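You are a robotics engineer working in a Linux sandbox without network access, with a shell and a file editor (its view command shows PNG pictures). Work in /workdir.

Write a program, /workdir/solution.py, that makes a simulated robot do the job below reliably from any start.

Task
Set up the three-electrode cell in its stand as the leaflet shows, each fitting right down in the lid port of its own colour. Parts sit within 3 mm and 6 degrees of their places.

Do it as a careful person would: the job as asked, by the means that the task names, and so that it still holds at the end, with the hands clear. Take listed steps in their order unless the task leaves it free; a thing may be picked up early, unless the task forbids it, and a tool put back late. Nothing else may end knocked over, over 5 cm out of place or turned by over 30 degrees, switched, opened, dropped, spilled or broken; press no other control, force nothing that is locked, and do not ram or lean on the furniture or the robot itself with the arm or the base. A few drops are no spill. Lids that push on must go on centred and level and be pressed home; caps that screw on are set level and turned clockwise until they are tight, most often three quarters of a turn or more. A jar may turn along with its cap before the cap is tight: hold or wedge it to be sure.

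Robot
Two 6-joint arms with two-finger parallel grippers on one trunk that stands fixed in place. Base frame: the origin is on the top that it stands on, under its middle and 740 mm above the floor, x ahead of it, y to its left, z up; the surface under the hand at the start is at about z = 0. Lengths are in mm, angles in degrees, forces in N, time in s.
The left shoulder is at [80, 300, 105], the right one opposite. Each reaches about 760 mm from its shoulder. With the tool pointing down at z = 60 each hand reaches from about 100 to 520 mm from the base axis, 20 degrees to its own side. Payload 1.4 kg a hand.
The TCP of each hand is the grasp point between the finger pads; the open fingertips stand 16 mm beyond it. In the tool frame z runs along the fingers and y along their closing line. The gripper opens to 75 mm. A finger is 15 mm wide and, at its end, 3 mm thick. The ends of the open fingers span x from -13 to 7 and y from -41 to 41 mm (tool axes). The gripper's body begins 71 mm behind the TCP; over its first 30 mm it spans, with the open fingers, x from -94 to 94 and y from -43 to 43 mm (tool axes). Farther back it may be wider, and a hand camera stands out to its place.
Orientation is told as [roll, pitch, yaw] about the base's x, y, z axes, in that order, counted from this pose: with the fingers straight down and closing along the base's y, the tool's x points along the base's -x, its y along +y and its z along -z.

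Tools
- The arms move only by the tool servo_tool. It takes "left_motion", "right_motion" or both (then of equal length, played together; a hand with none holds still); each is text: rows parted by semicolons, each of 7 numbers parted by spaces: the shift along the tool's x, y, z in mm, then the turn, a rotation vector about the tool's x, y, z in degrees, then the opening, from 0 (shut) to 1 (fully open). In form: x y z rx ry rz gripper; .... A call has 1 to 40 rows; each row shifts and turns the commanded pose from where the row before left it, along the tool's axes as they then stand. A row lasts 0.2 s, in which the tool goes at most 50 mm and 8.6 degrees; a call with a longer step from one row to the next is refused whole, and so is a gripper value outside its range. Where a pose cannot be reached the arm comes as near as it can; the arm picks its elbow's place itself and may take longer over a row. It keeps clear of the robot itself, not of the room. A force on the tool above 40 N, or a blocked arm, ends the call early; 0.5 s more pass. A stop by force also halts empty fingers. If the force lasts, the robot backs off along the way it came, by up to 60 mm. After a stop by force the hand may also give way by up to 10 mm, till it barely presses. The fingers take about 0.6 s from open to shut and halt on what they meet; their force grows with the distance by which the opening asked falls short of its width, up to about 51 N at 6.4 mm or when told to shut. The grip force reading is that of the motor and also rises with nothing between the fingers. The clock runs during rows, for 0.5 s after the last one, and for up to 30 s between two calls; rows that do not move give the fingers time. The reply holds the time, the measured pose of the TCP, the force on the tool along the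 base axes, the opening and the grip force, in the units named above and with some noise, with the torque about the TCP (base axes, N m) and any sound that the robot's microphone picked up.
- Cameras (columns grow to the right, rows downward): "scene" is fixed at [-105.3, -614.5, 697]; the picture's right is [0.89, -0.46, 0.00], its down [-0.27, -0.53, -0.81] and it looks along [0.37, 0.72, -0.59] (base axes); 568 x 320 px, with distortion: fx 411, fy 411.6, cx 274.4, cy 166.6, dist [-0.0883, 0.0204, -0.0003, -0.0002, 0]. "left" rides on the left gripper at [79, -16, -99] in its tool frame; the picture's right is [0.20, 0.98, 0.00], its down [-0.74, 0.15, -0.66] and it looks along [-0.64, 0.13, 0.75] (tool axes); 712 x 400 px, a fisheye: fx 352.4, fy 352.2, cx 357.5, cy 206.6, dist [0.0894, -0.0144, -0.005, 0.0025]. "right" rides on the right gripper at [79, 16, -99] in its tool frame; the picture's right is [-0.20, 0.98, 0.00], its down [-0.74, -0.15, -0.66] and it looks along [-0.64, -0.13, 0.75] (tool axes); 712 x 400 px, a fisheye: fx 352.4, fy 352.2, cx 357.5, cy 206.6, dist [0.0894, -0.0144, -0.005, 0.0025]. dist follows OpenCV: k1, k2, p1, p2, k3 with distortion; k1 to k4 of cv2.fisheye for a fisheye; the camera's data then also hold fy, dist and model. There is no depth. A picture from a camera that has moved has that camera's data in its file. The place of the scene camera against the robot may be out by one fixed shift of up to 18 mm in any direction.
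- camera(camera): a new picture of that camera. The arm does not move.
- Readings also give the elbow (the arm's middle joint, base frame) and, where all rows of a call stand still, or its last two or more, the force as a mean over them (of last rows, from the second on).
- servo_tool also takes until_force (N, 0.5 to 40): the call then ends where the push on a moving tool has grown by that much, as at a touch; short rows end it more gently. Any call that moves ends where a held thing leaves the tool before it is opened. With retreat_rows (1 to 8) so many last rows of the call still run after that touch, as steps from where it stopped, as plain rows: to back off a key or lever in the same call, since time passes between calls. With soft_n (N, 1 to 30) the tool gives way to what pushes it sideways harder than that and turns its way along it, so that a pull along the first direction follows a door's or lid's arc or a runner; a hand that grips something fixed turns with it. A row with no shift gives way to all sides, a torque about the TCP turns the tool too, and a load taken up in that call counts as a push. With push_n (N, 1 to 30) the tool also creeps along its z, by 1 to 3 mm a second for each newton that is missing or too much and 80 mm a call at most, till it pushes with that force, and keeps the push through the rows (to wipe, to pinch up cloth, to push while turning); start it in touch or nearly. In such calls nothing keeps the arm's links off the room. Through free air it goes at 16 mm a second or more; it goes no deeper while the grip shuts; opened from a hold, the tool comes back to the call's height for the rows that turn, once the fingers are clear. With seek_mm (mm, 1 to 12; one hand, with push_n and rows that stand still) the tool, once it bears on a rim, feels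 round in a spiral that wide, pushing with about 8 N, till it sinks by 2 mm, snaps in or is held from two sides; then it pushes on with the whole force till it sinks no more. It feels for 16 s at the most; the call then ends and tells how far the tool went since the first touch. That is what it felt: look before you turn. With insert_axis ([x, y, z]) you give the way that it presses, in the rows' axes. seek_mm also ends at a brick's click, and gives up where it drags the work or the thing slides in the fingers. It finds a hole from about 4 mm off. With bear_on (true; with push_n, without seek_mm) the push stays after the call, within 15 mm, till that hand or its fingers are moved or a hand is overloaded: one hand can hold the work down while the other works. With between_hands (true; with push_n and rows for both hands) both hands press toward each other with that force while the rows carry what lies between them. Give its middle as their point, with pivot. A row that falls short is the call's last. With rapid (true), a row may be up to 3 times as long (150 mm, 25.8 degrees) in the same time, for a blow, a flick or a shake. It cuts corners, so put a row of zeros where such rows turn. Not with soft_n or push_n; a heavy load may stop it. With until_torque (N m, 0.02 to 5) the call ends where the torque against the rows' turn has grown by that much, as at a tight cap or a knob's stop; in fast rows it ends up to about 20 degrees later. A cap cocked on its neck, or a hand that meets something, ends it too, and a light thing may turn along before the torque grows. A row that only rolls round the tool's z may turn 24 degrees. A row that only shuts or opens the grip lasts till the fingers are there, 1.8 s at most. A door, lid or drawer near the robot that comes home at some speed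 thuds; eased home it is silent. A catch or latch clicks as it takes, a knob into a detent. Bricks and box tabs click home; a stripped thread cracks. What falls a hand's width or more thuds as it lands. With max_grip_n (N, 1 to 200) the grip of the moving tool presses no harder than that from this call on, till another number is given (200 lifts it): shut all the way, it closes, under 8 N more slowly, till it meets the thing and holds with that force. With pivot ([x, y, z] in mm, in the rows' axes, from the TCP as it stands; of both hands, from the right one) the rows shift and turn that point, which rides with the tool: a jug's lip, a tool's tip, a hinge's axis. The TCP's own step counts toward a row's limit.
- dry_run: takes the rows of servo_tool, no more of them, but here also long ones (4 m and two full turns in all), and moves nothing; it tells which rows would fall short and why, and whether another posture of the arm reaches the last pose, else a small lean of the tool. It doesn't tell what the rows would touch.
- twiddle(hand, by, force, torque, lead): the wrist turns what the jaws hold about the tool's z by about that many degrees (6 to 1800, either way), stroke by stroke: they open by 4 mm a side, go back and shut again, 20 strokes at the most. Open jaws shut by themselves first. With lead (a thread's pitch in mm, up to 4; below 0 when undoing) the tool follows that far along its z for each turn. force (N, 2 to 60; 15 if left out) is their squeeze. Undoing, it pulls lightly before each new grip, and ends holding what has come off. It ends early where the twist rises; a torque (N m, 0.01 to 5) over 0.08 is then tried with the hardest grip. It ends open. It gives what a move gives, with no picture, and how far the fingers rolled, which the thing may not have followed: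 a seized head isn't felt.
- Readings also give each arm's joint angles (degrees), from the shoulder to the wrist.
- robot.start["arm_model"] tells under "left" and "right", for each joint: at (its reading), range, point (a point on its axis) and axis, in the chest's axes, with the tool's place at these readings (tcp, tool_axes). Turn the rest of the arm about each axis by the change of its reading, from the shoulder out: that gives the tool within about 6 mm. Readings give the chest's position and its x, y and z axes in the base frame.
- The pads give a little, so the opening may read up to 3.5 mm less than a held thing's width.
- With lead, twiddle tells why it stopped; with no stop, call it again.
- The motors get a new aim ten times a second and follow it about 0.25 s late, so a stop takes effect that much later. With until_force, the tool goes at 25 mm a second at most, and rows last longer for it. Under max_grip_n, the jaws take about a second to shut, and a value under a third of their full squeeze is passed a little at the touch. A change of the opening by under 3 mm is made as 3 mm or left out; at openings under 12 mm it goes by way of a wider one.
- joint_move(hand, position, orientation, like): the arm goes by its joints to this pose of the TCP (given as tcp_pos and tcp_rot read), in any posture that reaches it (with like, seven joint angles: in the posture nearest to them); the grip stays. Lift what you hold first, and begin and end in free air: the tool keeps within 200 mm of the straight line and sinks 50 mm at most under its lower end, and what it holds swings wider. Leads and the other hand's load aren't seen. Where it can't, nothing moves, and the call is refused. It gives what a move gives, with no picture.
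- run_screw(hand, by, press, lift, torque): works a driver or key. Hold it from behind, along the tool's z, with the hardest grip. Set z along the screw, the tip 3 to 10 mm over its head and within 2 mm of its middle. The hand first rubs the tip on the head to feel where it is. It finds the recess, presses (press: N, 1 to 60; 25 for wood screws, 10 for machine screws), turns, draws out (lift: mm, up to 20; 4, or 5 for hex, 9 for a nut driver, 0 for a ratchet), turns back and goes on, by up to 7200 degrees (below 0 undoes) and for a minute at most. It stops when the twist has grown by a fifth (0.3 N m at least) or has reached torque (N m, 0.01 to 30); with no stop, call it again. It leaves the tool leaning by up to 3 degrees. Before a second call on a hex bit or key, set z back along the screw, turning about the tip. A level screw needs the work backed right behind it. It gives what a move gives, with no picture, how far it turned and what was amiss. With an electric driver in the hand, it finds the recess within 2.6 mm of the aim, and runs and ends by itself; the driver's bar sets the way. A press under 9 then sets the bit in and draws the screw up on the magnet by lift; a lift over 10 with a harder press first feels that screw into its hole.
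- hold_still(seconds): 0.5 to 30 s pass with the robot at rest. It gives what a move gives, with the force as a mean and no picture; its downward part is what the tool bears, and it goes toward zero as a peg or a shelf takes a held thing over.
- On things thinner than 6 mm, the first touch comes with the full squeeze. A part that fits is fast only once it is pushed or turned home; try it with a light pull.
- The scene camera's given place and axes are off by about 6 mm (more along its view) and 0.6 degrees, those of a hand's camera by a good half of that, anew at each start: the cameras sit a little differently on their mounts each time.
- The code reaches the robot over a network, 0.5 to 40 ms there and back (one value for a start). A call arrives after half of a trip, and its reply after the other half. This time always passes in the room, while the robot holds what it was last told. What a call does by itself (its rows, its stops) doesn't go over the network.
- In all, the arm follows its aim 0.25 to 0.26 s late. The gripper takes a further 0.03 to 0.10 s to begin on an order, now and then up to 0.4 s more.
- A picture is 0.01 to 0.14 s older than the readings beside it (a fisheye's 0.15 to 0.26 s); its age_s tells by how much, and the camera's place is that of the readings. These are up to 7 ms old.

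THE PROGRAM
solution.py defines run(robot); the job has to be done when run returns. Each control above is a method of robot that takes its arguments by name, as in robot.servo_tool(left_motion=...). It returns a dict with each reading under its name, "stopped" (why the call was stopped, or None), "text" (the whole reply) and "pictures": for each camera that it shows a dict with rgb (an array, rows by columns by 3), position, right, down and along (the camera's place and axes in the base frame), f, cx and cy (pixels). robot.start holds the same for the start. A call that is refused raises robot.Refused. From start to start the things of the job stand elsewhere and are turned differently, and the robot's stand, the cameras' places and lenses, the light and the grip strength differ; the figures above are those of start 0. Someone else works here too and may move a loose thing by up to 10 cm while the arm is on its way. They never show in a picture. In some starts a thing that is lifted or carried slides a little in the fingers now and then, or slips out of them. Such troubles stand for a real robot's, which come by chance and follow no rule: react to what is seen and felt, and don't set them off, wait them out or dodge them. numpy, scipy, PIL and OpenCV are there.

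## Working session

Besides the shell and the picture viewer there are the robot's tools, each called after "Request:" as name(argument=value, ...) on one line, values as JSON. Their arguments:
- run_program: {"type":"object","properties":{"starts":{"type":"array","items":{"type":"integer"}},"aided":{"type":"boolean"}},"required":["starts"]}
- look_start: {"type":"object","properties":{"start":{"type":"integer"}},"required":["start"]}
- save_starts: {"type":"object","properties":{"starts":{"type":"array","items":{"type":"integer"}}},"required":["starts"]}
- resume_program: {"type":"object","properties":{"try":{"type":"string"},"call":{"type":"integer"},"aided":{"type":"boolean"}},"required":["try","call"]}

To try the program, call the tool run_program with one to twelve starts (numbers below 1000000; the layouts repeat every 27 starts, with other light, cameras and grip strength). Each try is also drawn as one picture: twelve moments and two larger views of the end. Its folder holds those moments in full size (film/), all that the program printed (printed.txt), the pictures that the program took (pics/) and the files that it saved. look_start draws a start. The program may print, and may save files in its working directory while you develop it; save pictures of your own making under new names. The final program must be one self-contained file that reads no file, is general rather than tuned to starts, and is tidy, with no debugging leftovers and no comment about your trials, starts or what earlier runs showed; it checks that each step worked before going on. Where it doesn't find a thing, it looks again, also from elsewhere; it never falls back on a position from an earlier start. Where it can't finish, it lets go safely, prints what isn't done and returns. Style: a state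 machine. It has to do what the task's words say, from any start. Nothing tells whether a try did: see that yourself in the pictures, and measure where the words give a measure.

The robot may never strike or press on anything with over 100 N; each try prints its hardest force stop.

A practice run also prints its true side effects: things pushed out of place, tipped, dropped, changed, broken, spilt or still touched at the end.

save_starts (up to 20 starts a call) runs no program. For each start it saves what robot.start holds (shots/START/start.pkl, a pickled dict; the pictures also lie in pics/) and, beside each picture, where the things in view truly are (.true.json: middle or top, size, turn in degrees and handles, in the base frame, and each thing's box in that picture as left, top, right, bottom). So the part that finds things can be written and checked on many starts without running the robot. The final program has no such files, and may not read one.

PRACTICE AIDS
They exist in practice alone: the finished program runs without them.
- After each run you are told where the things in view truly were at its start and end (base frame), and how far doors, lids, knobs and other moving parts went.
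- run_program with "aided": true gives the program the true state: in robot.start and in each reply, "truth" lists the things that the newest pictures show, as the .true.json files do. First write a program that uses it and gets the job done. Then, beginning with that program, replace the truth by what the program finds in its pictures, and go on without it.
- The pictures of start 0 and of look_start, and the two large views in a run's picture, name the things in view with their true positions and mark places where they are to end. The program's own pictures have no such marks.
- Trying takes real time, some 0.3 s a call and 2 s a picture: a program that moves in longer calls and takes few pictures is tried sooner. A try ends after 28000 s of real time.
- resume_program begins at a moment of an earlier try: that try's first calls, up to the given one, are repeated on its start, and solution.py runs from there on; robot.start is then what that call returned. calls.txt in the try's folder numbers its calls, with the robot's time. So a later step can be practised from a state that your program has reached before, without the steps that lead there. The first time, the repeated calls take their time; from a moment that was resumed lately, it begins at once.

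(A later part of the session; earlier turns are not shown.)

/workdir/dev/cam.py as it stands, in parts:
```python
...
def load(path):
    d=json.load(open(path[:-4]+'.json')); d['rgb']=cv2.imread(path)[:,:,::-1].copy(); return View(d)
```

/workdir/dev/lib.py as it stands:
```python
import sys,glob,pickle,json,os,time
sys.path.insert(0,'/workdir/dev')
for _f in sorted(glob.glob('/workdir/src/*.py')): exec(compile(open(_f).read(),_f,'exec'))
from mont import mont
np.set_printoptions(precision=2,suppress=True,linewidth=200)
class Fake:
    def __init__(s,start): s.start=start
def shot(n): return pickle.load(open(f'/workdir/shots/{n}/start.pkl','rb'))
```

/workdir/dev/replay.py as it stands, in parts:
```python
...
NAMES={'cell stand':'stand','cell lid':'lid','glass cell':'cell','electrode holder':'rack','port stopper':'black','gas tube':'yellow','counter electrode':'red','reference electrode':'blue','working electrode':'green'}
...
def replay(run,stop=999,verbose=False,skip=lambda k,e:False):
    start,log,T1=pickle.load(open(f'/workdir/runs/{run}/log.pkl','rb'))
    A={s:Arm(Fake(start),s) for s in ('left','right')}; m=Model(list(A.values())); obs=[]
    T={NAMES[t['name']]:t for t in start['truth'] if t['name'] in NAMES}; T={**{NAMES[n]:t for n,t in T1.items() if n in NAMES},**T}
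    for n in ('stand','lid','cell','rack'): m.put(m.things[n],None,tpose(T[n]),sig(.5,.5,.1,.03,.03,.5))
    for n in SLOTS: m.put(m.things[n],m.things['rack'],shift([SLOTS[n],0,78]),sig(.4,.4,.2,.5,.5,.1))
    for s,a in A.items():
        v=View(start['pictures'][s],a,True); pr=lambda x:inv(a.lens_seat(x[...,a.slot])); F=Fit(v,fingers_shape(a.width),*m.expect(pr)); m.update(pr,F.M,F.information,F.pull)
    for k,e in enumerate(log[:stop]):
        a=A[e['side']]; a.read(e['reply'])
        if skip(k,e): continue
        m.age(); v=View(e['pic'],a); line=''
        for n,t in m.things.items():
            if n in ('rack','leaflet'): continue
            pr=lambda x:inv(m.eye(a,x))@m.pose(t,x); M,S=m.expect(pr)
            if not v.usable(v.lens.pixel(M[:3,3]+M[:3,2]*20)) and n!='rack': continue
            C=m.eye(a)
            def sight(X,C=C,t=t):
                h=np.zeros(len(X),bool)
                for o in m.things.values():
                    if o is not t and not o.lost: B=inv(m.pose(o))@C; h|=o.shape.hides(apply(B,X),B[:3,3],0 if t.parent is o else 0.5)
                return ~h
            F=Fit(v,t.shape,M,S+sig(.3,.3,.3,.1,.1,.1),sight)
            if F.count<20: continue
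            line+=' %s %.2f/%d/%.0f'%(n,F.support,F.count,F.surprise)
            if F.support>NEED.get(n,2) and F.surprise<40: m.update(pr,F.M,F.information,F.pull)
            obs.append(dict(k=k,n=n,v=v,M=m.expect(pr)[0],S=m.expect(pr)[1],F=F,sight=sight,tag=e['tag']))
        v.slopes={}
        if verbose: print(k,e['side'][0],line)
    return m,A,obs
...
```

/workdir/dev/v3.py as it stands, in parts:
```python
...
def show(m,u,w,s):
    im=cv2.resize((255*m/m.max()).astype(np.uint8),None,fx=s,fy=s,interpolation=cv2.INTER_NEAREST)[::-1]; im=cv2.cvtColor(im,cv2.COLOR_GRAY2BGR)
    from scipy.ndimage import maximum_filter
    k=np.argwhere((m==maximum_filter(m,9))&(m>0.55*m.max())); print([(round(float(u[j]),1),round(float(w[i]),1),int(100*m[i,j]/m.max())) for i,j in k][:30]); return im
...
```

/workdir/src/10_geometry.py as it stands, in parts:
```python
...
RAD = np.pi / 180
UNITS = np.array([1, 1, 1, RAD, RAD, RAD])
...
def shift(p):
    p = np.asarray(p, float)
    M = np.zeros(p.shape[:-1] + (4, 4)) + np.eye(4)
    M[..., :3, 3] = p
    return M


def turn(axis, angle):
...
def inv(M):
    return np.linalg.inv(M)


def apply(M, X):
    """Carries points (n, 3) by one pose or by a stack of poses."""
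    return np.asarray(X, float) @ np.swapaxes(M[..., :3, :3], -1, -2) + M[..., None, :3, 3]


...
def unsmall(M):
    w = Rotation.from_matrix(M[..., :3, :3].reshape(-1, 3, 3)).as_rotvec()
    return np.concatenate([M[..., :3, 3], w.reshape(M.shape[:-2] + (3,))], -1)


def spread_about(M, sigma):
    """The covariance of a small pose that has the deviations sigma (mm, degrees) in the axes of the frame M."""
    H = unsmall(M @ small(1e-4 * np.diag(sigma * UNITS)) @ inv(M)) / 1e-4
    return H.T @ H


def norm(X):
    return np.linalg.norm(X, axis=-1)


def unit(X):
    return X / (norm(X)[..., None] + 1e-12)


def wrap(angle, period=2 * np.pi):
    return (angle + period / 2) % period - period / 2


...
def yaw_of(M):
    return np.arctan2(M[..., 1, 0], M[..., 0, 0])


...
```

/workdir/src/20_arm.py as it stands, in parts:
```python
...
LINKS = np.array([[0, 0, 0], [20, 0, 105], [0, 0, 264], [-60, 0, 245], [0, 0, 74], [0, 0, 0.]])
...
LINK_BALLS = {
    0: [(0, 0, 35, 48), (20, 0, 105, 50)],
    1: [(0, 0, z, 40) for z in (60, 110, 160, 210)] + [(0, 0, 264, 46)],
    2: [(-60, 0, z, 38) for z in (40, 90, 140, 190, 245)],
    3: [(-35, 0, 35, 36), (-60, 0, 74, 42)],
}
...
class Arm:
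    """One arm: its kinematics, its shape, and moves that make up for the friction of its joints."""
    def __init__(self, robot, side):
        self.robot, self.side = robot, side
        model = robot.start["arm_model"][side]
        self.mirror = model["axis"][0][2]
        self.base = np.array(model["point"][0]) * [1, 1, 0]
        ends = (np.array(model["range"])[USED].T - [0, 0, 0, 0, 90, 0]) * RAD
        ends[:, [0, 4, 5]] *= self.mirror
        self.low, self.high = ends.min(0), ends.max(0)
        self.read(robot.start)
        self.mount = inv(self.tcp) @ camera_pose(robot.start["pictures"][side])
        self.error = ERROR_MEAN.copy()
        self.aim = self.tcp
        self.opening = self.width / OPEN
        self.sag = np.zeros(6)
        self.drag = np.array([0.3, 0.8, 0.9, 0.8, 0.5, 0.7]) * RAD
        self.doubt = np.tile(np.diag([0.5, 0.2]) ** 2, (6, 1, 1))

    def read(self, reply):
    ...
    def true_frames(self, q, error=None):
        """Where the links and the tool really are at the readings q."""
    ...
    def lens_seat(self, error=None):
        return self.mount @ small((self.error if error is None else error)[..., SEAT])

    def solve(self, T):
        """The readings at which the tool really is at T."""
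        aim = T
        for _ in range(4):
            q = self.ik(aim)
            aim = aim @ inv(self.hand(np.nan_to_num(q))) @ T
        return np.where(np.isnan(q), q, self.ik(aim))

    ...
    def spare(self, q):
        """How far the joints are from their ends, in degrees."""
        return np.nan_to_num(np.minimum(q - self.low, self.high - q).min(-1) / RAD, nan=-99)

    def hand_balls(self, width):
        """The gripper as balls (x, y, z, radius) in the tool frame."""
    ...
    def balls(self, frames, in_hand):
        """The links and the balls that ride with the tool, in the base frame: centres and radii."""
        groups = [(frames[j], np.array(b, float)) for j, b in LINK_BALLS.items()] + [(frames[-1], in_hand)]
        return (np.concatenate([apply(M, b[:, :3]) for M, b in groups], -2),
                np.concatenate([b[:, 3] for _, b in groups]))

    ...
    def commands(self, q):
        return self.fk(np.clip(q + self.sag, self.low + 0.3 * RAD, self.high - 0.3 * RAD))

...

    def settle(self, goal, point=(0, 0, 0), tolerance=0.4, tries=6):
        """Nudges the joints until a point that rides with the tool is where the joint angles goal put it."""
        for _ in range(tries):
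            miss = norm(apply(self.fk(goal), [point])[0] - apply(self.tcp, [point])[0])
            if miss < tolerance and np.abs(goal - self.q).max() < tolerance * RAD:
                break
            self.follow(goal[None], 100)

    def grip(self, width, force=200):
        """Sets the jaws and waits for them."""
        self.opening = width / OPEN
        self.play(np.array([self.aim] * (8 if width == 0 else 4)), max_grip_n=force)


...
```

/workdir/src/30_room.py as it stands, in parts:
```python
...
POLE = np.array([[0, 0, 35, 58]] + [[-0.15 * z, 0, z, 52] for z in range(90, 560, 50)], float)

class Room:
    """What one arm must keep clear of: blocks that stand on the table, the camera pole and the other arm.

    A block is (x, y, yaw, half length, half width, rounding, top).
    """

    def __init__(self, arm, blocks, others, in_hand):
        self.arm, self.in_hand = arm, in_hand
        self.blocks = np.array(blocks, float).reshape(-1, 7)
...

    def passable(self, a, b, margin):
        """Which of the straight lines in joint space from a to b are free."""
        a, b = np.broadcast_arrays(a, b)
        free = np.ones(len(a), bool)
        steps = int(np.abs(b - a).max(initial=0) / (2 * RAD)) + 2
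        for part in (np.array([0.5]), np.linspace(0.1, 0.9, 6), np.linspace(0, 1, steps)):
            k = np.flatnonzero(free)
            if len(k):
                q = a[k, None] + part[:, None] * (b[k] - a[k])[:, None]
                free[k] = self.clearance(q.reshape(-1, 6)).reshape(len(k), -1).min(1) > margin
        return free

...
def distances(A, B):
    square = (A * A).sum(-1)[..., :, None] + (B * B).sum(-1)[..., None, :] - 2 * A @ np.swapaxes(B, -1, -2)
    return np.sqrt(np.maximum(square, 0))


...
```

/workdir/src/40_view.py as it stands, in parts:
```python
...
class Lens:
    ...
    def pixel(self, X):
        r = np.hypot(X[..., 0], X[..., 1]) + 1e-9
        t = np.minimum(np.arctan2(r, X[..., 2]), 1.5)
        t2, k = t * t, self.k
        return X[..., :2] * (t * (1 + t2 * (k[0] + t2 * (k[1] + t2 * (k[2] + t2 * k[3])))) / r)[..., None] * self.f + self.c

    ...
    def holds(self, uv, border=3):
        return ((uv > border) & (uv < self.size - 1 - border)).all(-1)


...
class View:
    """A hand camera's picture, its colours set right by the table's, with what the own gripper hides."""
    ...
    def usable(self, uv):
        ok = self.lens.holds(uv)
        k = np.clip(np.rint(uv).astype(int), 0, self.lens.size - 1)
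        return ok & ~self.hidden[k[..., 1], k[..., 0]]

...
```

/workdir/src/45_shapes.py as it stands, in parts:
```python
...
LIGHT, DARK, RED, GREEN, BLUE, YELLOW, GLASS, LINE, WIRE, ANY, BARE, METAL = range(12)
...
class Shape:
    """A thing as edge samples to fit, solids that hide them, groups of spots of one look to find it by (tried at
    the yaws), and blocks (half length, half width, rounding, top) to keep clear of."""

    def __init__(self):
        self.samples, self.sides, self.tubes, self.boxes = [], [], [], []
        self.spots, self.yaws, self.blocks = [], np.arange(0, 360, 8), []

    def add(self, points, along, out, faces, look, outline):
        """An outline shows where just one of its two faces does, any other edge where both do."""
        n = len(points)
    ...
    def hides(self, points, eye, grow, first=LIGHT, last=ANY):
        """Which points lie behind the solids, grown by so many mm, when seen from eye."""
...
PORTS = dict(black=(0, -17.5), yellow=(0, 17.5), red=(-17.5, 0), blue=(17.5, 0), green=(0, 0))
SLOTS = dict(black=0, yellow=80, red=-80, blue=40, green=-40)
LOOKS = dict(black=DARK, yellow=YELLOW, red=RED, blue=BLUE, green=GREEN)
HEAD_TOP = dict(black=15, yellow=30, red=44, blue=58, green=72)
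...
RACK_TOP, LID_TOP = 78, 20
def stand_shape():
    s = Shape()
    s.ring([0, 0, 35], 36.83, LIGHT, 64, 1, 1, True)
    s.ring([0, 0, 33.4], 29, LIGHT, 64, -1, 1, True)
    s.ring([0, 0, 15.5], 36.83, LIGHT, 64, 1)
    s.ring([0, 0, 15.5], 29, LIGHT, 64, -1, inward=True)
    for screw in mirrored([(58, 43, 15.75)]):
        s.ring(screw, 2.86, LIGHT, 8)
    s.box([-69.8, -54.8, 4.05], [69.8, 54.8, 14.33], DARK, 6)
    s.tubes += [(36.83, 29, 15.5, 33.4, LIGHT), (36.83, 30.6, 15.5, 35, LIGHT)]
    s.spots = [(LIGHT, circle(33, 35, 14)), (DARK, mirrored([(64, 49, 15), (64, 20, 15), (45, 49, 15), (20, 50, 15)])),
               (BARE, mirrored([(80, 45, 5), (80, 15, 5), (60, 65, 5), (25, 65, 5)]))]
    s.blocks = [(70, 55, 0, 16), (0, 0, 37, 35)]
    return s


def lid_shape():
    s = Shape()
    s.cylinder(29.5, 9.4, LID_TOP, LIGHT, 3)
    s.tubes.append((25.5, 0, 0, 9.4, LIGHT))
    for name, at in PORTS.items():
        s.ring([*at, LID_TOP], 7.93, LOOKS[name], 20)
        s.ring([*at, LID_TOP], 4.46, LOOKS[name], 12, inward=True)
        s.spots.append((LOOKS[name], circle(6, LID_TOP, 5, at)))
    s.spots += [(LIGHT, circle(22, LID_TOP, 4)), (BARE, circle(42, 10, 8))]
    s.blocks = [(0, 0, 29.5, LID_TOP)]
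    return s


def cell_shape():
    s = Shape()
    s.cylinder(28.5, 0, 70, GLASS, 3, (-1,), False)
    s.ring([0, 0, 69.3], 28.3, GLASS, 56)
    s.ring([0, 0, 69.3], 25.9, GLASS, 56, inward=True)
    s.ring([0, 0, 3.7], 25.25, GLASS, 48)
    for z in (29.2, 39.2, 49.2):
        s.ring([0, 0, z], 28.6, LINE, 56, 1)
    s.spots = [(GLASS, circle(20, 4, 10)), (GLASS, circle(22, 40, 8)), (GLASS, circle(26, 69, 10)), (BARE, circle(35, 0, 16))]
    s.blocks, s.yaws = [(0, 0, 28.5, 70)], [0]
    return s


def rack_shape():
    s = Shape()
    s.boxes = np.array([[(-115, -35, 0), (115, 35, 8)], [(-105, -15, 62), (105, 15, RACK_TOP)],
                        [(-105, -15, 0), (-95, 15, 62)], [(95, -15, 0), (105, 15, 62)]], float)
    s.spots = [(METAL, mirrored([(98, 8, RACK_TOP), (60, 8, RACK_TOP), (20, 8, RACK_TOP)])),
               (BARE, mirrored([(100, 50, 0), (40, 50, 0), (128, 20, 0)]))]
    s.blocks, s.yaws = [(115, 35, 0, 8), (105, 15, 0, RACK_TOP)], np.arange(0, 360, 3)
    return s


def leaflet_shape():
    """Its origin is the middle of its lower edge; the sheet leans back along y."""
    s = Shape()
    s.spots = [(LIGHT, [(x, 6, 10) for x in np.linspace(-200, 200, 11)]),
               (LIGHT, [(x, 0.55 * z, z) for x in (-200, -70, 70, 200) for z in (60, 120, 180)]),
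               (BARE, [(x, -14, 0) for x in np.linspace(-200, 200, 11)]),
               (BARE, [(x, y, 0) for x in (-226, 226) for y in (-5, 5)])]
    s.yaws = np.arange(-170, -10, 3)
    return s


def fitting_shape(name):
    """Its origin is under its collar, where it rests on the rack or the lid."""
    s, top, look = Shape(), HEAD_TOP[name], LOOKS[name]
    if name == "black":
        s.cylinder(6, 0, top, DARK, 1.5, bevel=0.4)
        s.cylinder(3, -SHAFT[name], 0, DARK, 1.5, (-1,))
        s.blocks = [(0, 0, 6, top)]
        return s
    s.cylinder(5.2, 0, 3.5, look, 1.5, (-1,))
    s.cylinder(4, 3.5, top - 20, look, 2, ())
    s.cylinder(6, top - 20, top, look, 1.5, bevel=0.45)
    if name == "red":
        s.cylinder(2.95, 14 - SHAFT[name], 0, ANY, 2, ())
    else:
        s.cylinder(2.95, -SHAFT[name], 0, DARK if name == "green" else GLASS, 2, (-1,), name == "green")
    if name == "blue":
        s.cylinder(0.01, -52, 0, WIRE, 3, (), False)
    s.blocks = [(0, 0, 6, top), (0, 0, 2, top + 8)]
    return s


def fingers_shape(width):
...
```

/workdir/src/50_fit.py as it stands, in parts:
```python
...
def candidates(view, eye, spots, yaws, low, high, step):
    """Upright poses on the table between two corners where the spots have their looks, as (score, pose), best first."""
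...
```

View /tmp/m1.png

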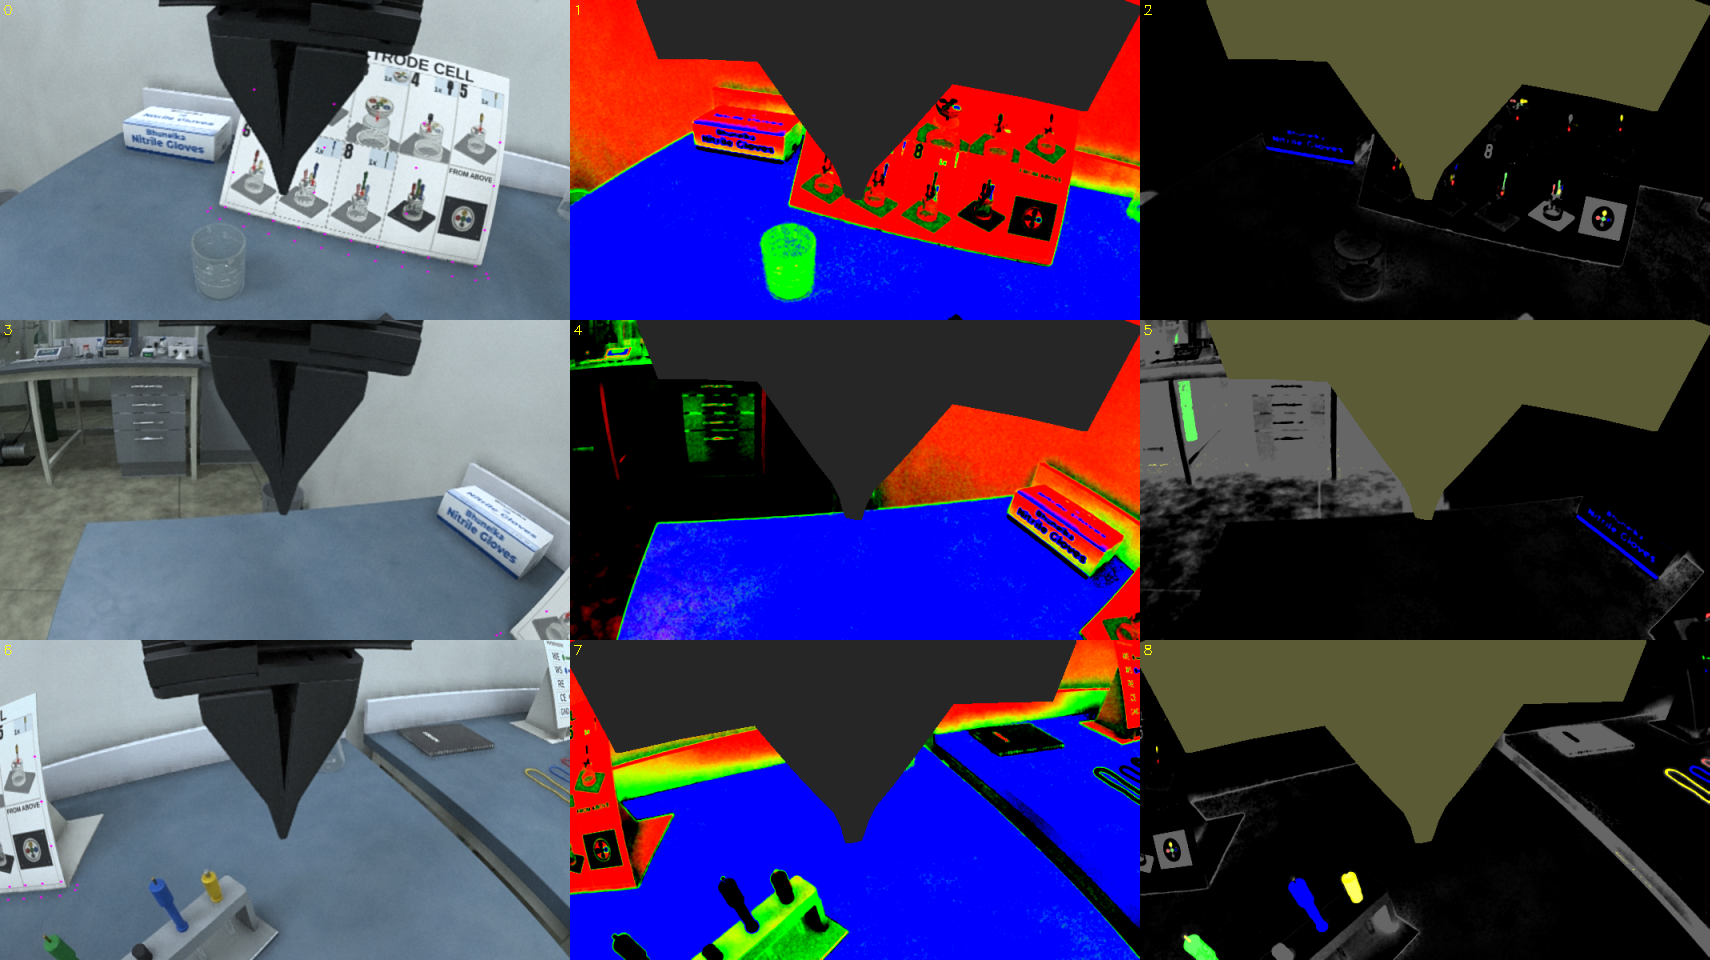

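```bash
cd /workdir; cat > src/60_eyes.py <<'E'


# ---------------------------------------------------------------- looking

def doubt(*sigma):
    """The covariance of a small pose with these deviations in mm and degrees."""
    return np.diag(np.square(sigma * UNITS))


ON_TABLE = doubt(100, 100, 0.1, 0.03, 0.03, 10)
IN_HOLE = doubt(0.3, 0.3, 0.15, 0.5, 0.5, 0.01)
NUDGED = doubt(4, 4, 0, 0, 0, 4)
BLUR = doubt(0.25, 0.25, 0.25, 0.1, 0.1, 0.1)
BENCH = np.array([[0, -680], [680, 680]])
FOUND = dict(stand=0.6, lid=0.45, cell=0.55, rack=0.6, leaflet=0.7)
SUPPORT = dict(stand=0.55, lid=0.6, cell=0.45, black=0.7, yellow=0.45, red=0.6, blue=0.5, green=0.65)


class Eyes:
    """Takes pictures and keeps the model up to date with what they show."""

    def __init__(self, robot, model):
        self.robot, self.model, self.things = robot, model, model.things
        self.label = 0.0
        self.spots = np.mgrid[60:620:40, -640:641:40, 20:21].reshape(3, -1).T.astype(float)
        self.unseen = {name: np.ones(len(self.spots)) for name in FOUND}
        for arm in model.arms:
            self.seat_camera(View(robot.start["pictures"][arm.side], arm, fingers=True))

    def seat_camera(self, view):
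        """Finds where the camera sits on the hand from the fingers that it sees."""
        def fingers(x):
            return inv(view.arm.lens_seat(x[..., view.arm.slot]))

        fit = Fit(view, fingers_shape(view.arm.width), *self.model.expect(fingers))
        if fit.support > 0.6:
            self.model.update(fingers, fit.M, fit.information, fit.pull)

    def oriented(self, arm):
        """Whether the arm's camera knows which way is up."""
        spread = self.model.expect(lambda x: inv(self.model.eye(arm, x)))[1]
        return spread[3, 3] + spread[4, 4] < (1.3 * RAD) ** 2

    def look(self, arm):
        """Takes a picture. Returns, for the things that should show in it, whether they did."""
        self.model.age()
        view = View(self.robot.camera(camera=arm.side)["pictures"][arm.side], arm)
        seen = {}
        for name in ("stand", "lid", "rack", "cell", "leaflet", *PORTS):
            thing = self.things[name]
            if name not in ("stand", "lid") and not self.oriented(arm):
                break
            if name not in seen and not thing.lost:
                seen.update(self.track(view, thing))
            if name in FOUND and thing.parent is None and (thing.lost or seen.get(name) is False):
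                seen.update(self.find(view, thing))
        if self.oriented(arm):
            covered = self.covers(view, self.model.eye(arm), self.spots)
            for weights in self.unseen.values():
                weights[covered] *= 0.15
        return seen

    def covers(self, view, eye, points):
        """Which places on the table a camera at eye shows well enough to find a thing there."""
        X = apply(inv(eye), points)
        uv = view.lens.pixel(X)
        return view.usable(uv) & view.lens.holds(uv, 35) & (norm(X) < 560)

    def free_sight(self, arm, eye, points, but=None):
        """Which points are hidden from eye neither by a thing nor by an arm."""
        free = np.ones(len(points), bool)
        for other in self.things.values():
            if other is not but and not other.lost and other.placed():
                M = inv(self.model.pose(other))
                free &= ~other.shape.hides(apply(M, points), apply(M, [eye])[0], 0.3)
        for each in self.model.arms:
            in_hand = np.zeros((0, 4)) if each is arm else each.hand_balls(each.width)
            free &= ~behind_balls(points, eye, *each.balls(each.true_frames(each.q), in_hand))
        return free

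    def fit(self, view, thing, M, spread):
        eye = self.model.eye(view.arm)
        fit = Fit(view, thing.shape, M, spread + BLUR, lambda X: self.free_sight(view.arm, eye[:3, 3], apply(eye, X), thing))
        fit.holds = fit.support > SUPPORT[thing.name] and fit.surprise < 30 and fit.share > 0.25
        return fit

    def sighting(self, view, thing):
        return lambda x: inv(self.model.eye(view.arm, x)) @ self.model.pose(thing, x)

    def take_in(self, view, thing, fit):
        self.model.update(self.sighting(view, thing), fit.M, fit.information, fit.pull)
        if thing.name == "stand":
            self.read_label(view, fit.M)
        return {thing.name: True}

    def track(self, view, thing):
        """Looks for a thing where it should be, and if it is not there, as far off as it may have slid."""
        if thing.name == "leaflet" or not thing.placed():
            return {}
        if thing.name == "rack":
            seen = {}
            for name in sorted(self.model.children(thing), key=SUPPORT.get, reverse=True):
                seen.update(self.track(view, self.things[name]))
            return {**seen, "rack": sum(seen.values()) >= len(seen) / 2} if seen else {}
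        M, spread = self.model.expect(self.sighting(view, thing))
        if norm(M[:3, 3]) > (800 if thing.name == "stand" else 480):
            return {}
        fit = self.fit(view, thing, M, spread)
        if not fit.holds and fit.share > 0.25:
            slack = self.model.slack(thing)
            fit = self.fit(view, thing, M, spread + slack)
            if fit.holds:
                self.model.loosen(thing, slack)
        if fit.holds:
            return self.take_in(view, thing, fit)
        return {thing.name: False} if fit.share > 0.5 and fit.count >= 20 else {}

    def find(self, view, thing):
        """Looks for a thing that stands on the table: all over it, or around the place that it has left."""
        model, name, eye = self.model, thing.name, self.model.eye(view.arm)
        was = model.pose(thing) if thing.local is not None else None
        region = BENCH if thing.lost else was[:2, 3] + [[-140], [140]]
        spots = thing.shape.spots + [(LOOKS[n], [(SLOTS[n], 0, RACK_TOP + k * HEAD_TOP[n]) for k in (0.3, 0.6, 0.85)])
                                     for n in model.children(thing) if name == "rack"]
        for score, W in candidates(view, eye, spots, thing.shape.yaws, *region, 8 if name == "leaflet" else 3):
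            if score < FOUND[name] or self.crowded(thing, W):
                continue
            if name == "stand" and was is not None and abs(wrap(yaw_of(W) - yaw_of(was))) > np.pi / 2:
                W = W @ turn(2, np.pi)
            if name in SUPPORT:
                fit = self.fit_afresh(view, thing, W)
                if fit.holds:
                    if thing.lost or not self.agrees(view, thing, fit):
                        self.model.put(thing, None, W, ON_TABLE)
                    return self.take_in(view, thing, fit)
                continue
            saved = model.save()
            model.put(thing, None, W, doubt(5, 5, 0.1, 0.03, 0.03, 2.5))
            seen = {name: True} if name == "leaflet" else self.track(view, thing)
            if seen.get(name):
                return seen
            model.restore(saved)
        return {}

    def fit_afresh(self, view, thing, W):
        """Fits a thing that was spotted at W: its bearing is known then, its distance and lean hardly."""
        M, spread = self.model.expect(lambda x: inv(self.model.eye(view.arm, x)) @ W)
        sight = unit(inv(M)[:3, 3])
        bearing = np.zeros((6, 6))
        bearing[:3, :3] = (np.eye(3) - np.outer(sight, sight)) / 4 ** 2
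        spread = np.linalg.inv(np.linalg.inv(spread + ON_TABLE) + bearing)
        fit = self.fit(view, thing, M, spread)
        fit = self.fit(view, thing, fit.M, spread / 4) if fit.support > 0.25 and fit.surprise < 30 else fit
        fit.holds &= fit.share > 0.5 and fit.count > 60
        return fit

    def agrees(self, view, thing, fit):
        M, spread = self.model.expect(self.sighting(view, thing))
        d = unsmall(inv(M) @ fit.M)
        return d @ np.linalg.solve(np.eye(6) + fit.information @ (spread + BLUR), fit.information @ d) < 25

    def crowded(self, thing, W):
        """Whether another known thing already stands at W."""
        blocks = self.model.blocks([t for t in self.things.values() if t.root() is not thing and t.name != "leaflet"])
        return thing.name != "leaflet" and block_gaps(blocks, W[:3, 3]) < 15

    def read_label(self, view, M):
        """Weighs up whether the stand's label is on the long side towards its -y (above 0) or on the other."""
        eye = inv(M)[:3, 3]
        side = np.sign(eye[1])
        points = np.array([(x, 55 * side, z) for x in np.r_[-30:31:2, -62:-44:2, 46:63:2] for z in (7, 8.5, 10)])
        uv, pose = view.lens.pixel(apply(M, points)), self.model.pose(self.things["stand"])
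        tall = norm(uv[0] - uv[2]) / 3
        if abs(eye[1]) > 120 and tall > 0.45 and view.usable(uv).all():
            if self.free_sight(view.arm, apply(pose, [eye])[0], apply(pose, points), self.things["stand"]).all():
                level = cv2.remap(view.rgb, uv[None].astype(np.float32), None, cv2.INTER_LINEAR)[0].mean(1)
                lettering = level[:93].mean() - level[93:].mean()
                self.label -= side * tall * np.clip(lettering - 8, -8, 8)


def behind_balls(points, eye, centres, radii):
    way = points - eye
    t = np.clip(way @ (centres - eye).T / (way * way).sum(1)[:, None], 0, 1)
    return (norm(eye + t[..., None] * way[:, None] - centres) < radii).any(1)
E
python3 - <<'E'
def sub(f,a,b):
    s=open(f).read(); assert a in s,(f,a); open(f,'w').write(s.replace(a,b))
f='src/55_model.py'
sub(f,'''        self.lost = True
''','''        self.lost = True

    def root(self):
        """The thing at the bottom of the pile that this one belongs to."""
        return self.parent.root() if isinstance(self.parent, Thing) else self

    def placed(self):
        return not self.lost and not self.root().lost
''')
open(f,'a').write('''
    def slack(self, thing):
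        """How far a thing may slide unnoticed on the table, in its seat or in the fingers."""
        if isinstance(thing.parent, Arm):
            return spread_about(inv(thing.local), np.array([2, 0.2, 3, 0.4, 5, 0.4])) + doubt(0, 0, 2, 0, 0, 2)
        return NUDGED if thing.parent is None else doubt(0.4, 0.4, 0.2, 1, 1, 4)

    def children(self, parent):
        return [name for name, thing in self.things.items() if thing.parent is parent and not thing.lost]

    def blocks(self, things):
        """Blocks (x, y, yaw, half length, half width, rounding, top) around those things that stand somewhere."""
        blocks = []
        for thing in things:
            if thing.local is not None and not isinstance(thing.root().parent, Arm):
                M = self.pose(thing)
                for y, a, b, r, top in thing.shape.blocks:
                    x, y, z = apply(M, [(0, y, top)])[0]
                    blocks.append((x, y, yaw_of(M), a, b, r, z))
        return blocks

    def save(self):
        return self.x.copy(), self.P.copy(), [(t, t.parent, t.local, t.lost) for t in self.things.values()]

    def restore(self, saved):
        self.x[:], self.P[:] = saved[:2]
        for thing, *state in saved[2]:
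            thing.parent, thing.local, thing.lost = state
''')
f='src/45_shapes.py'
sub(f,"blocks (half length,","blocks (middle along y, half length,")
sub(f,"[(70, 55, 0, 16), (0, 0, 37, 35)]","[(0, 70, 55, 0, 16), (0, 0, 0, 37, 35)]")
sub(f,"[(0, 0, 29.5, LID_TOP)]","[(0, 0, 0, 29.5, LID_TOP)]")
sub(f,"[(0, 0, 28.5, 70)]","[(0, 0, 0, 28.5, 70)]")
sub(f,"[(115, 35, 0, 8), (105, 15, 0, RACK_TOP)]","[(0, 115, 35, 0, 8), (0, 105, 15, 0, RACK_TOP)]")
sub(f,"s.blocks = [(0, 0, 6, top)]","s.blocks = [(0, 0, 0, 6, top)]")
sub(f,"[(0, 0, 6, top), (0, 0, 2, top + 8)]","[(0, 0, 0, 6, top), (0, 0, 0, 2, top + 8)]")
sub(f,'''               (BARE, [(x, -14''','''               (DARK, [(x, 0.55 * z, z) for x in (140, 193) for z in (35, 55, 75)]),
               (BARE, [(x, -14''')
sub(f,"    s.yaws = np.arange(-170, -10, 3)\n","    s.blocks = [(97 + 0.27 * z, 215, 97 - 0.27 * z, 0, z + 45) for z in range(0, 265, 45)]\n    s.yaws = np.arange(-170, -10, 3)\n")
s=open('src/30_room.py').read()
a=s.index('class Room'); b=s.index('    def passable')
s=s[:a]+'''CLUTTER = 150


def block_gaps(blocks, points):
    """The distance of points from the nearest block (x, y, yaw, half length, half width, rounding, top)."""
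    gap = np.full(points.shape[:-1], 999.0)
    for x, y, yaw, a, b, r, top in blocks:
        u, v = points[..., 0] - x, points[..., 1] - y
        c, s = np.cos(yaw), np.sin(yaw)
        side = np.hypot(np.maximum(np.abs(u * c + v * s) - a, 0), np.maximum(np.abs(v * c - u * s) - b, 0)) - r
        above = points[..., 2] - top
        gap = np.minimum(gap, np.where((side > 0) & (above > 0), np.hypot(side, above), np.maximum(side, above)))
    return gap


class Room:
    """What one arm must keep clear of: the table, blocks on it, the camera pole and the other arm's balls.

    Outside the open areas, which are given as blocks too, it also stays above whatever else may stand on the table.
    """

    def __init__(self, arm, blocks, others, in_hand, areas):
        self.arm, self.blocks, self.in_hand, self.areas = arm, blocks, in_hand, areas
        self.others = np.vstack([POLE, others])

    def clearance(self, q):
        """The least gap around the arm for each row of joint angles."""
        if len(q) > 1000:
            return np.concatenate([self.clearance(q[k:k + 1000]) for k in range(0, len(q), 1000)])
        valid = self.arm.spare(q) > -1
        centres, radii = self.arm.balls(self.arm.true_frames(q[valid]), self.in_hand)
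        foot, upper = len(LINK_BALLS[0]), len(LINK_BALLS[0]) + len(LINK_BALLS[1])
        hand = len(radii) - len(self.in_hand)
        near = np.minimum(block_gaps(self.blocks, centres[:, foot:]), centres[:, foot:, 2]) - radii[foot:]
        low = np.maximum(centres[:, upper:, 2] - CLUTTER, -block_gaps(self.areas, centres[:, upper:])) - radii[upper:]
        apart = distances(centres[:, foot:], self.others[:, :3]) - radii[foot:, None] - self.others[:, 3]
        own = distances(centres[:, hand:], centres[:, :upper]) - radii[hand:, None] - radii[:upper]
        gap = np.full(len(q), -99.0)
        gap[valid] = np.min([near.min(1), low.min(1) + 10, apart.min((1, 2)) - 10, own.min((1, 2)) + 5], 0)
        return gap

'''+s[b:]
open('src/30_room.py','w').write(s)
f='src/20_arm.py'
sub(f,"        self.low, self.high = ends.min(0), ends.max(0)\n","""        self.low = np.maximum(ends.min(0), np.array([-115, -50, 32, -180, -180, -180]) * RAD)
        self.high = np.minimum(ends.max(0), np.array([115, 180, 180, 180, 180, 180]) * RAD)
""")
sub(f,'''        """How far the joints are from their ends, in degrees."""
        return np.nan_to_num(np.minimum(q - self.low, self.high - q).min(-1) / RAD, nan=-99)
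''','''        """How far the joints are from their ends, in degrees, and the wrist from coming over the base."""
        pitch = np.cumsum(q[..., 1:4], -1)
        radius = LINKS[1, 0] + np.sin(pitch) @ LINKS[2:5, 2] + np.cos(pitch) @ LINKS[2:5, 0]
        spare = np.minimum(np.minimum(q - self.low, self.high - q).min(-1) / RAD, (radius - 70) / 3)
        return np.nan_to_num(spare, nan=-99)
''')
sub(f,"np.clip(q + self.sag, self.low + 0.3 * RAD, self.high - 0.3 * RAD)","np.clip(q + self.sag, self.ends[0] + 0.3 * RAD, self.ends[1] - 0.3 * RAD)")
sub(f,"        self.low = np.maximum(ends.min(0),","        self.ends = np.sort(ends, 0)\n        self.low = np.maximum(self.ends[0],")
sub(f,"np.minimum(ends.max(0),","np.minimum(self.ends[1],")
s=open(f).read(); a=s.index('    def settle'); b=s.index('    def grip'); open(f,'w').write(s[:a]+s[b:])
E
cat > dev/replay2.py <<'E'
from replay import *
run=sys.argv[1]; start,log,T1=pickle.load(open(f'/workdir/runs/{run}/log.pkl','rb'))
T={t['name']:t for t in start['truth']}; T={**T1,**T}; NAMES['leaflet']='leaflet'
class R(Fake):
    def camera(s,camera): return dict(pictures={camera:s.pic})
r=R(start); A={s:Arm(r,s) for s in ('left','right')}; m=Model(list(A.values())); eyes=Eyes(r,m)
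for n in SLOTS: m.put(m.things[n],m.things['rack'],shift([SLOTS[n],0,78]),IN_HOLE)
for k,e in enumerate(log[:int(sys.argv[2])]):
    a=A[e['side']]; a.read(e['reply']); r.pic=e['pic']
    if a.spare(a.q)<-5: continue
    t0=time.time(); before={n:t.local for n,t in m.things.items()}; seen=eyes.look(a)
    print(k,e['side'][0],'%.1fs'%(time.time()-t0),' '.join(n[:3]+'-+'[int(v)] for n,v in seen.items()),'lab %.0f'%eyes.label,*['NEW %s %s'%(n,np.round(m.pose(t)[:2,3])) for n,t in m.things.items() if t.local is not before[n]])
for tn,t in T.items():
    if tn in NAMES and NAMES[tn] in FOUND and m.things[NAMES[tn]].local is not None:
        P=m.pose(m.things[NAMES[tn]]); print(NAMES[tn],np.round(P[:2,3]),round(yaw_of(P)/RAD),t['centre'][:2],t['yaw'],T1[tn]['centre'][:2])
E
cd dev; python3 replay2.py 009_start20 100
```

```text
0 l 0.5s  lab 0
1 l 0.5s  lab 0
2 l 0.5s  lab 0
3 r 0.5s  lab 0Traceback (most recent call last):
  File "/workdir/dev/replay2.py", line 11, in <module>
    t0=time.time(); before={n:t.local for n,t in m.things.items()}; seen=eyes.look(a)
                                                                         ~~~~~~~~~^^^
  File "/workdir/src/60_eyes.py", line 56, in look
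    seen.update(self.find(view, thing))
                ~~~~~~~~~^^^^^^^^^^^^^
  File "/workdir/src/60_eyes.py", line 126, in find
    if score < FOUND[name] or self.crowded(thing, W):
                              ~~~~~~~~~~~~^^^^^^^^^^
  File "/workdir/src/60_eyes.py", line 164, in crowded
    blocks = self.model.blocks([t for t in self.things.values() if t.root() is not thing and t.name != "leaflet"])
  File "/workdir/src/55_model.py", line 104, in blocks
    M = self.pose(thing)
  File "/workdir/src/55_model.py", line 42, in pose
    return self.pose(node.parent, x) @ node.local @ small(x[..., node.slot])
           ~~~~~~~~~^^^^^^^^^^^^^^^^
  File "/workdir/src/55_model.py", line 42, in pose
    return self.pose(node.parent, x) @ node.local @ small(x[..., node.slot])
           ~~~~~~~~~~~~~~~~~~~~~~~~~~^~~~~~~~~~~~
ValueError: matmul: Input operand 1 does not have enough dimensions (has 0, gufunc core with signature (n?,k),(k,m?)->(n?,m?) requires 1)
```

```bash
cd /workdir; sed -i 's/if thing.local is not None and not isinstance(thing.root().parent, Arm):/if thing.local is not None and thing.root().local is not None and thing.root().parent is None:/' src/55_model.py; cd dev; python3 replay2.py 009_start20 100
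```

```text
0 l 0.4s  lab 0
1 l 0.5s  lab 0
2 l 0.4s  lab 0
3 r 0.6s  lab 0
4 r 0.6s  lab 0
5 r 0.5s  lab 0
6 l 1.8s lid+ lab 0 NEW lid [202. 391.]
7 l 1.6s sta+ lab 0 NEW stand [254. 187.]
8 l 1.2s sta+ lab -9
9 l 1.7s sta+ lab -9
10 l 2.2s sta+ bla+ gre+ blu+ yel+ rac+ lab -9 NEW rack [ 276. -176.]
11 l 0.3s sta+ lab -9
12 l 0.9s sta+ lid+ cel+ lab -9 NEW lid [196. 331.] NEW cell [348. 370.]
13 l 0.6s sta+ lid+ cel+ lab -9
18 l 0.4s sta+ lab -9
19 l 0.3s  lab -9
20 l 0.4s sta+ lab -9
22 l 0.4s sta+ lid+ cel+ lab -9
23 l 0.5s sta+ lid+ cel+ lab -12
24 l 0.4s sta+ cel+ lea+ lab -19 NEW leaflet [472. 200.]
25 l 0.3s sta+ lid+ cel+ lab -24
26 l 0.3s sta+ lab -28
27 l 0.2s sta+ lab -28
28 l 0.2s sta+ lab -35
29 l 0.3s sta+ lab -35
30 l 0.4s sta+ blu+ rac+ lab -35
31 l 0.2s sta+ lab -35
32 l 0.2s sta+ lab -35
33 l 0.3s sta+ bla+ gre+ red+ blu+ yel+ rac+ lab -41
34 l 0.3s sta+ lid+ cel+ lab -41
37 l 0.4s sta- lab -41
38 l 0.2s sta+ lab -41
42 l 0.3s lid+ cel+ lab -41
43 l 0.3s sta+ lid+ cel+ lab -41
44 l 0.2s sta+ lid+ cel+ lab -41
45 l 0.2s lid+ cel+ lab -41
46 l 0.2s lid+ lab -41
50 l 0.2s cel+ lab -41
51 l 0.2s cel+ lab -41
52 l 0.2s cel+ lab -41
53 l 0.2s sta+ cel+ lab -41
54 l 0.2s cel+ lab -41
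55 l 0.2s cel+ lab -41
56 l 0.4s bla+ gre+ red+ blu+ yel+ rac+ lab -41
57 l 0.4s bla+ gre+ blu+ yel+ rac+ lab -41
58 l 0.4s bla+ gre+ red+ blu+ yel+ rac+ lab -41
59 l 0.3s gre+ red+ blu+ yel+ rac+ bla+ lab -41
60 l 0.3s bla+ gre+ red+ blu+ yel+ rac+ lab -41
61 l 0.3s gre+ red+ blu+ rac+ lab -41
62 l 0.3s bla+ gre+ red+ blu+ yel+ rac+ lab -41
63 l 0.3s bla+ gre+ red+ blu+ yel+ rac+ lab -41
64 l 0.2s bla+ gre+ blu+ rac+ lab -41
65 l 0.3s bla+ gre+ red+ blu+ yel+ rac+ lab -41
66 l 0.3s bla+ gre+ red+ blu+ yel+ rac+ lab -41
67 l 0.4s bla+ gre+ red+ blu+ yel+ rac+ lab -41
68 l 0.3s blu+ yel- rac+ lab -41
70 r 0.2s sta+ gre+ red+ rac+ lab -46
71 r 0.1s  lab -46
72 r 0.4s sta+ lid+ cel- lab -46
73 r 0.2s sta+ cel+ lab -59
74 r 0.2s sta+ lab -59
75 r 0.3s sta+ lid+ lab -59
76 r 0.3s sta+ lab -65
77 r 0.2s sta+ lab -65
80 r 0.4s sta+ lid+ cel+ lab -73
81 r 0.3s sta+ gre+ red+ rac+ lab -80
82 r 0.2s sta+ gre+ red+ rac+ lab -86
83 r 0.2s sta+ lab -86
84 r 0.2s sta+ lab -86
85 r 0.3s sta+ lab -86
86 r 0.2s sta+ lab -86
91 r 0.4s sta+ bla+ gre+ red+ blu+ yel+ rac+ lab -91
92 r 0.3s bla+ gre+ blu+ yel+ rac+ lab -91
93 r 0.3s red+ rac+ lab -91
94 r 0.3s bla+ gre+ blu+ rac+ lab -91
95 r 0.4s bla+ gre+ red+ blu+ yel+ rac+ lab -91
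stand [256. 187.] 136 [256.0, 186.0] -44.0 [256.0, 186.0]
cell [347. 371.] 3 [346.0, 370.0] -42.0 [346.0, 370.0]
lid [195. 330.] 149 [201.0, 390.0] 143.0 [194.0, 329.0]
leaflet [472. 200.] -92 [565.0, 210.0] -94.0 [565.0, 210.0]
rack [ 276. -177.] -54 [276.0, -178.0] -54.0 [276.0, -178.0]
```

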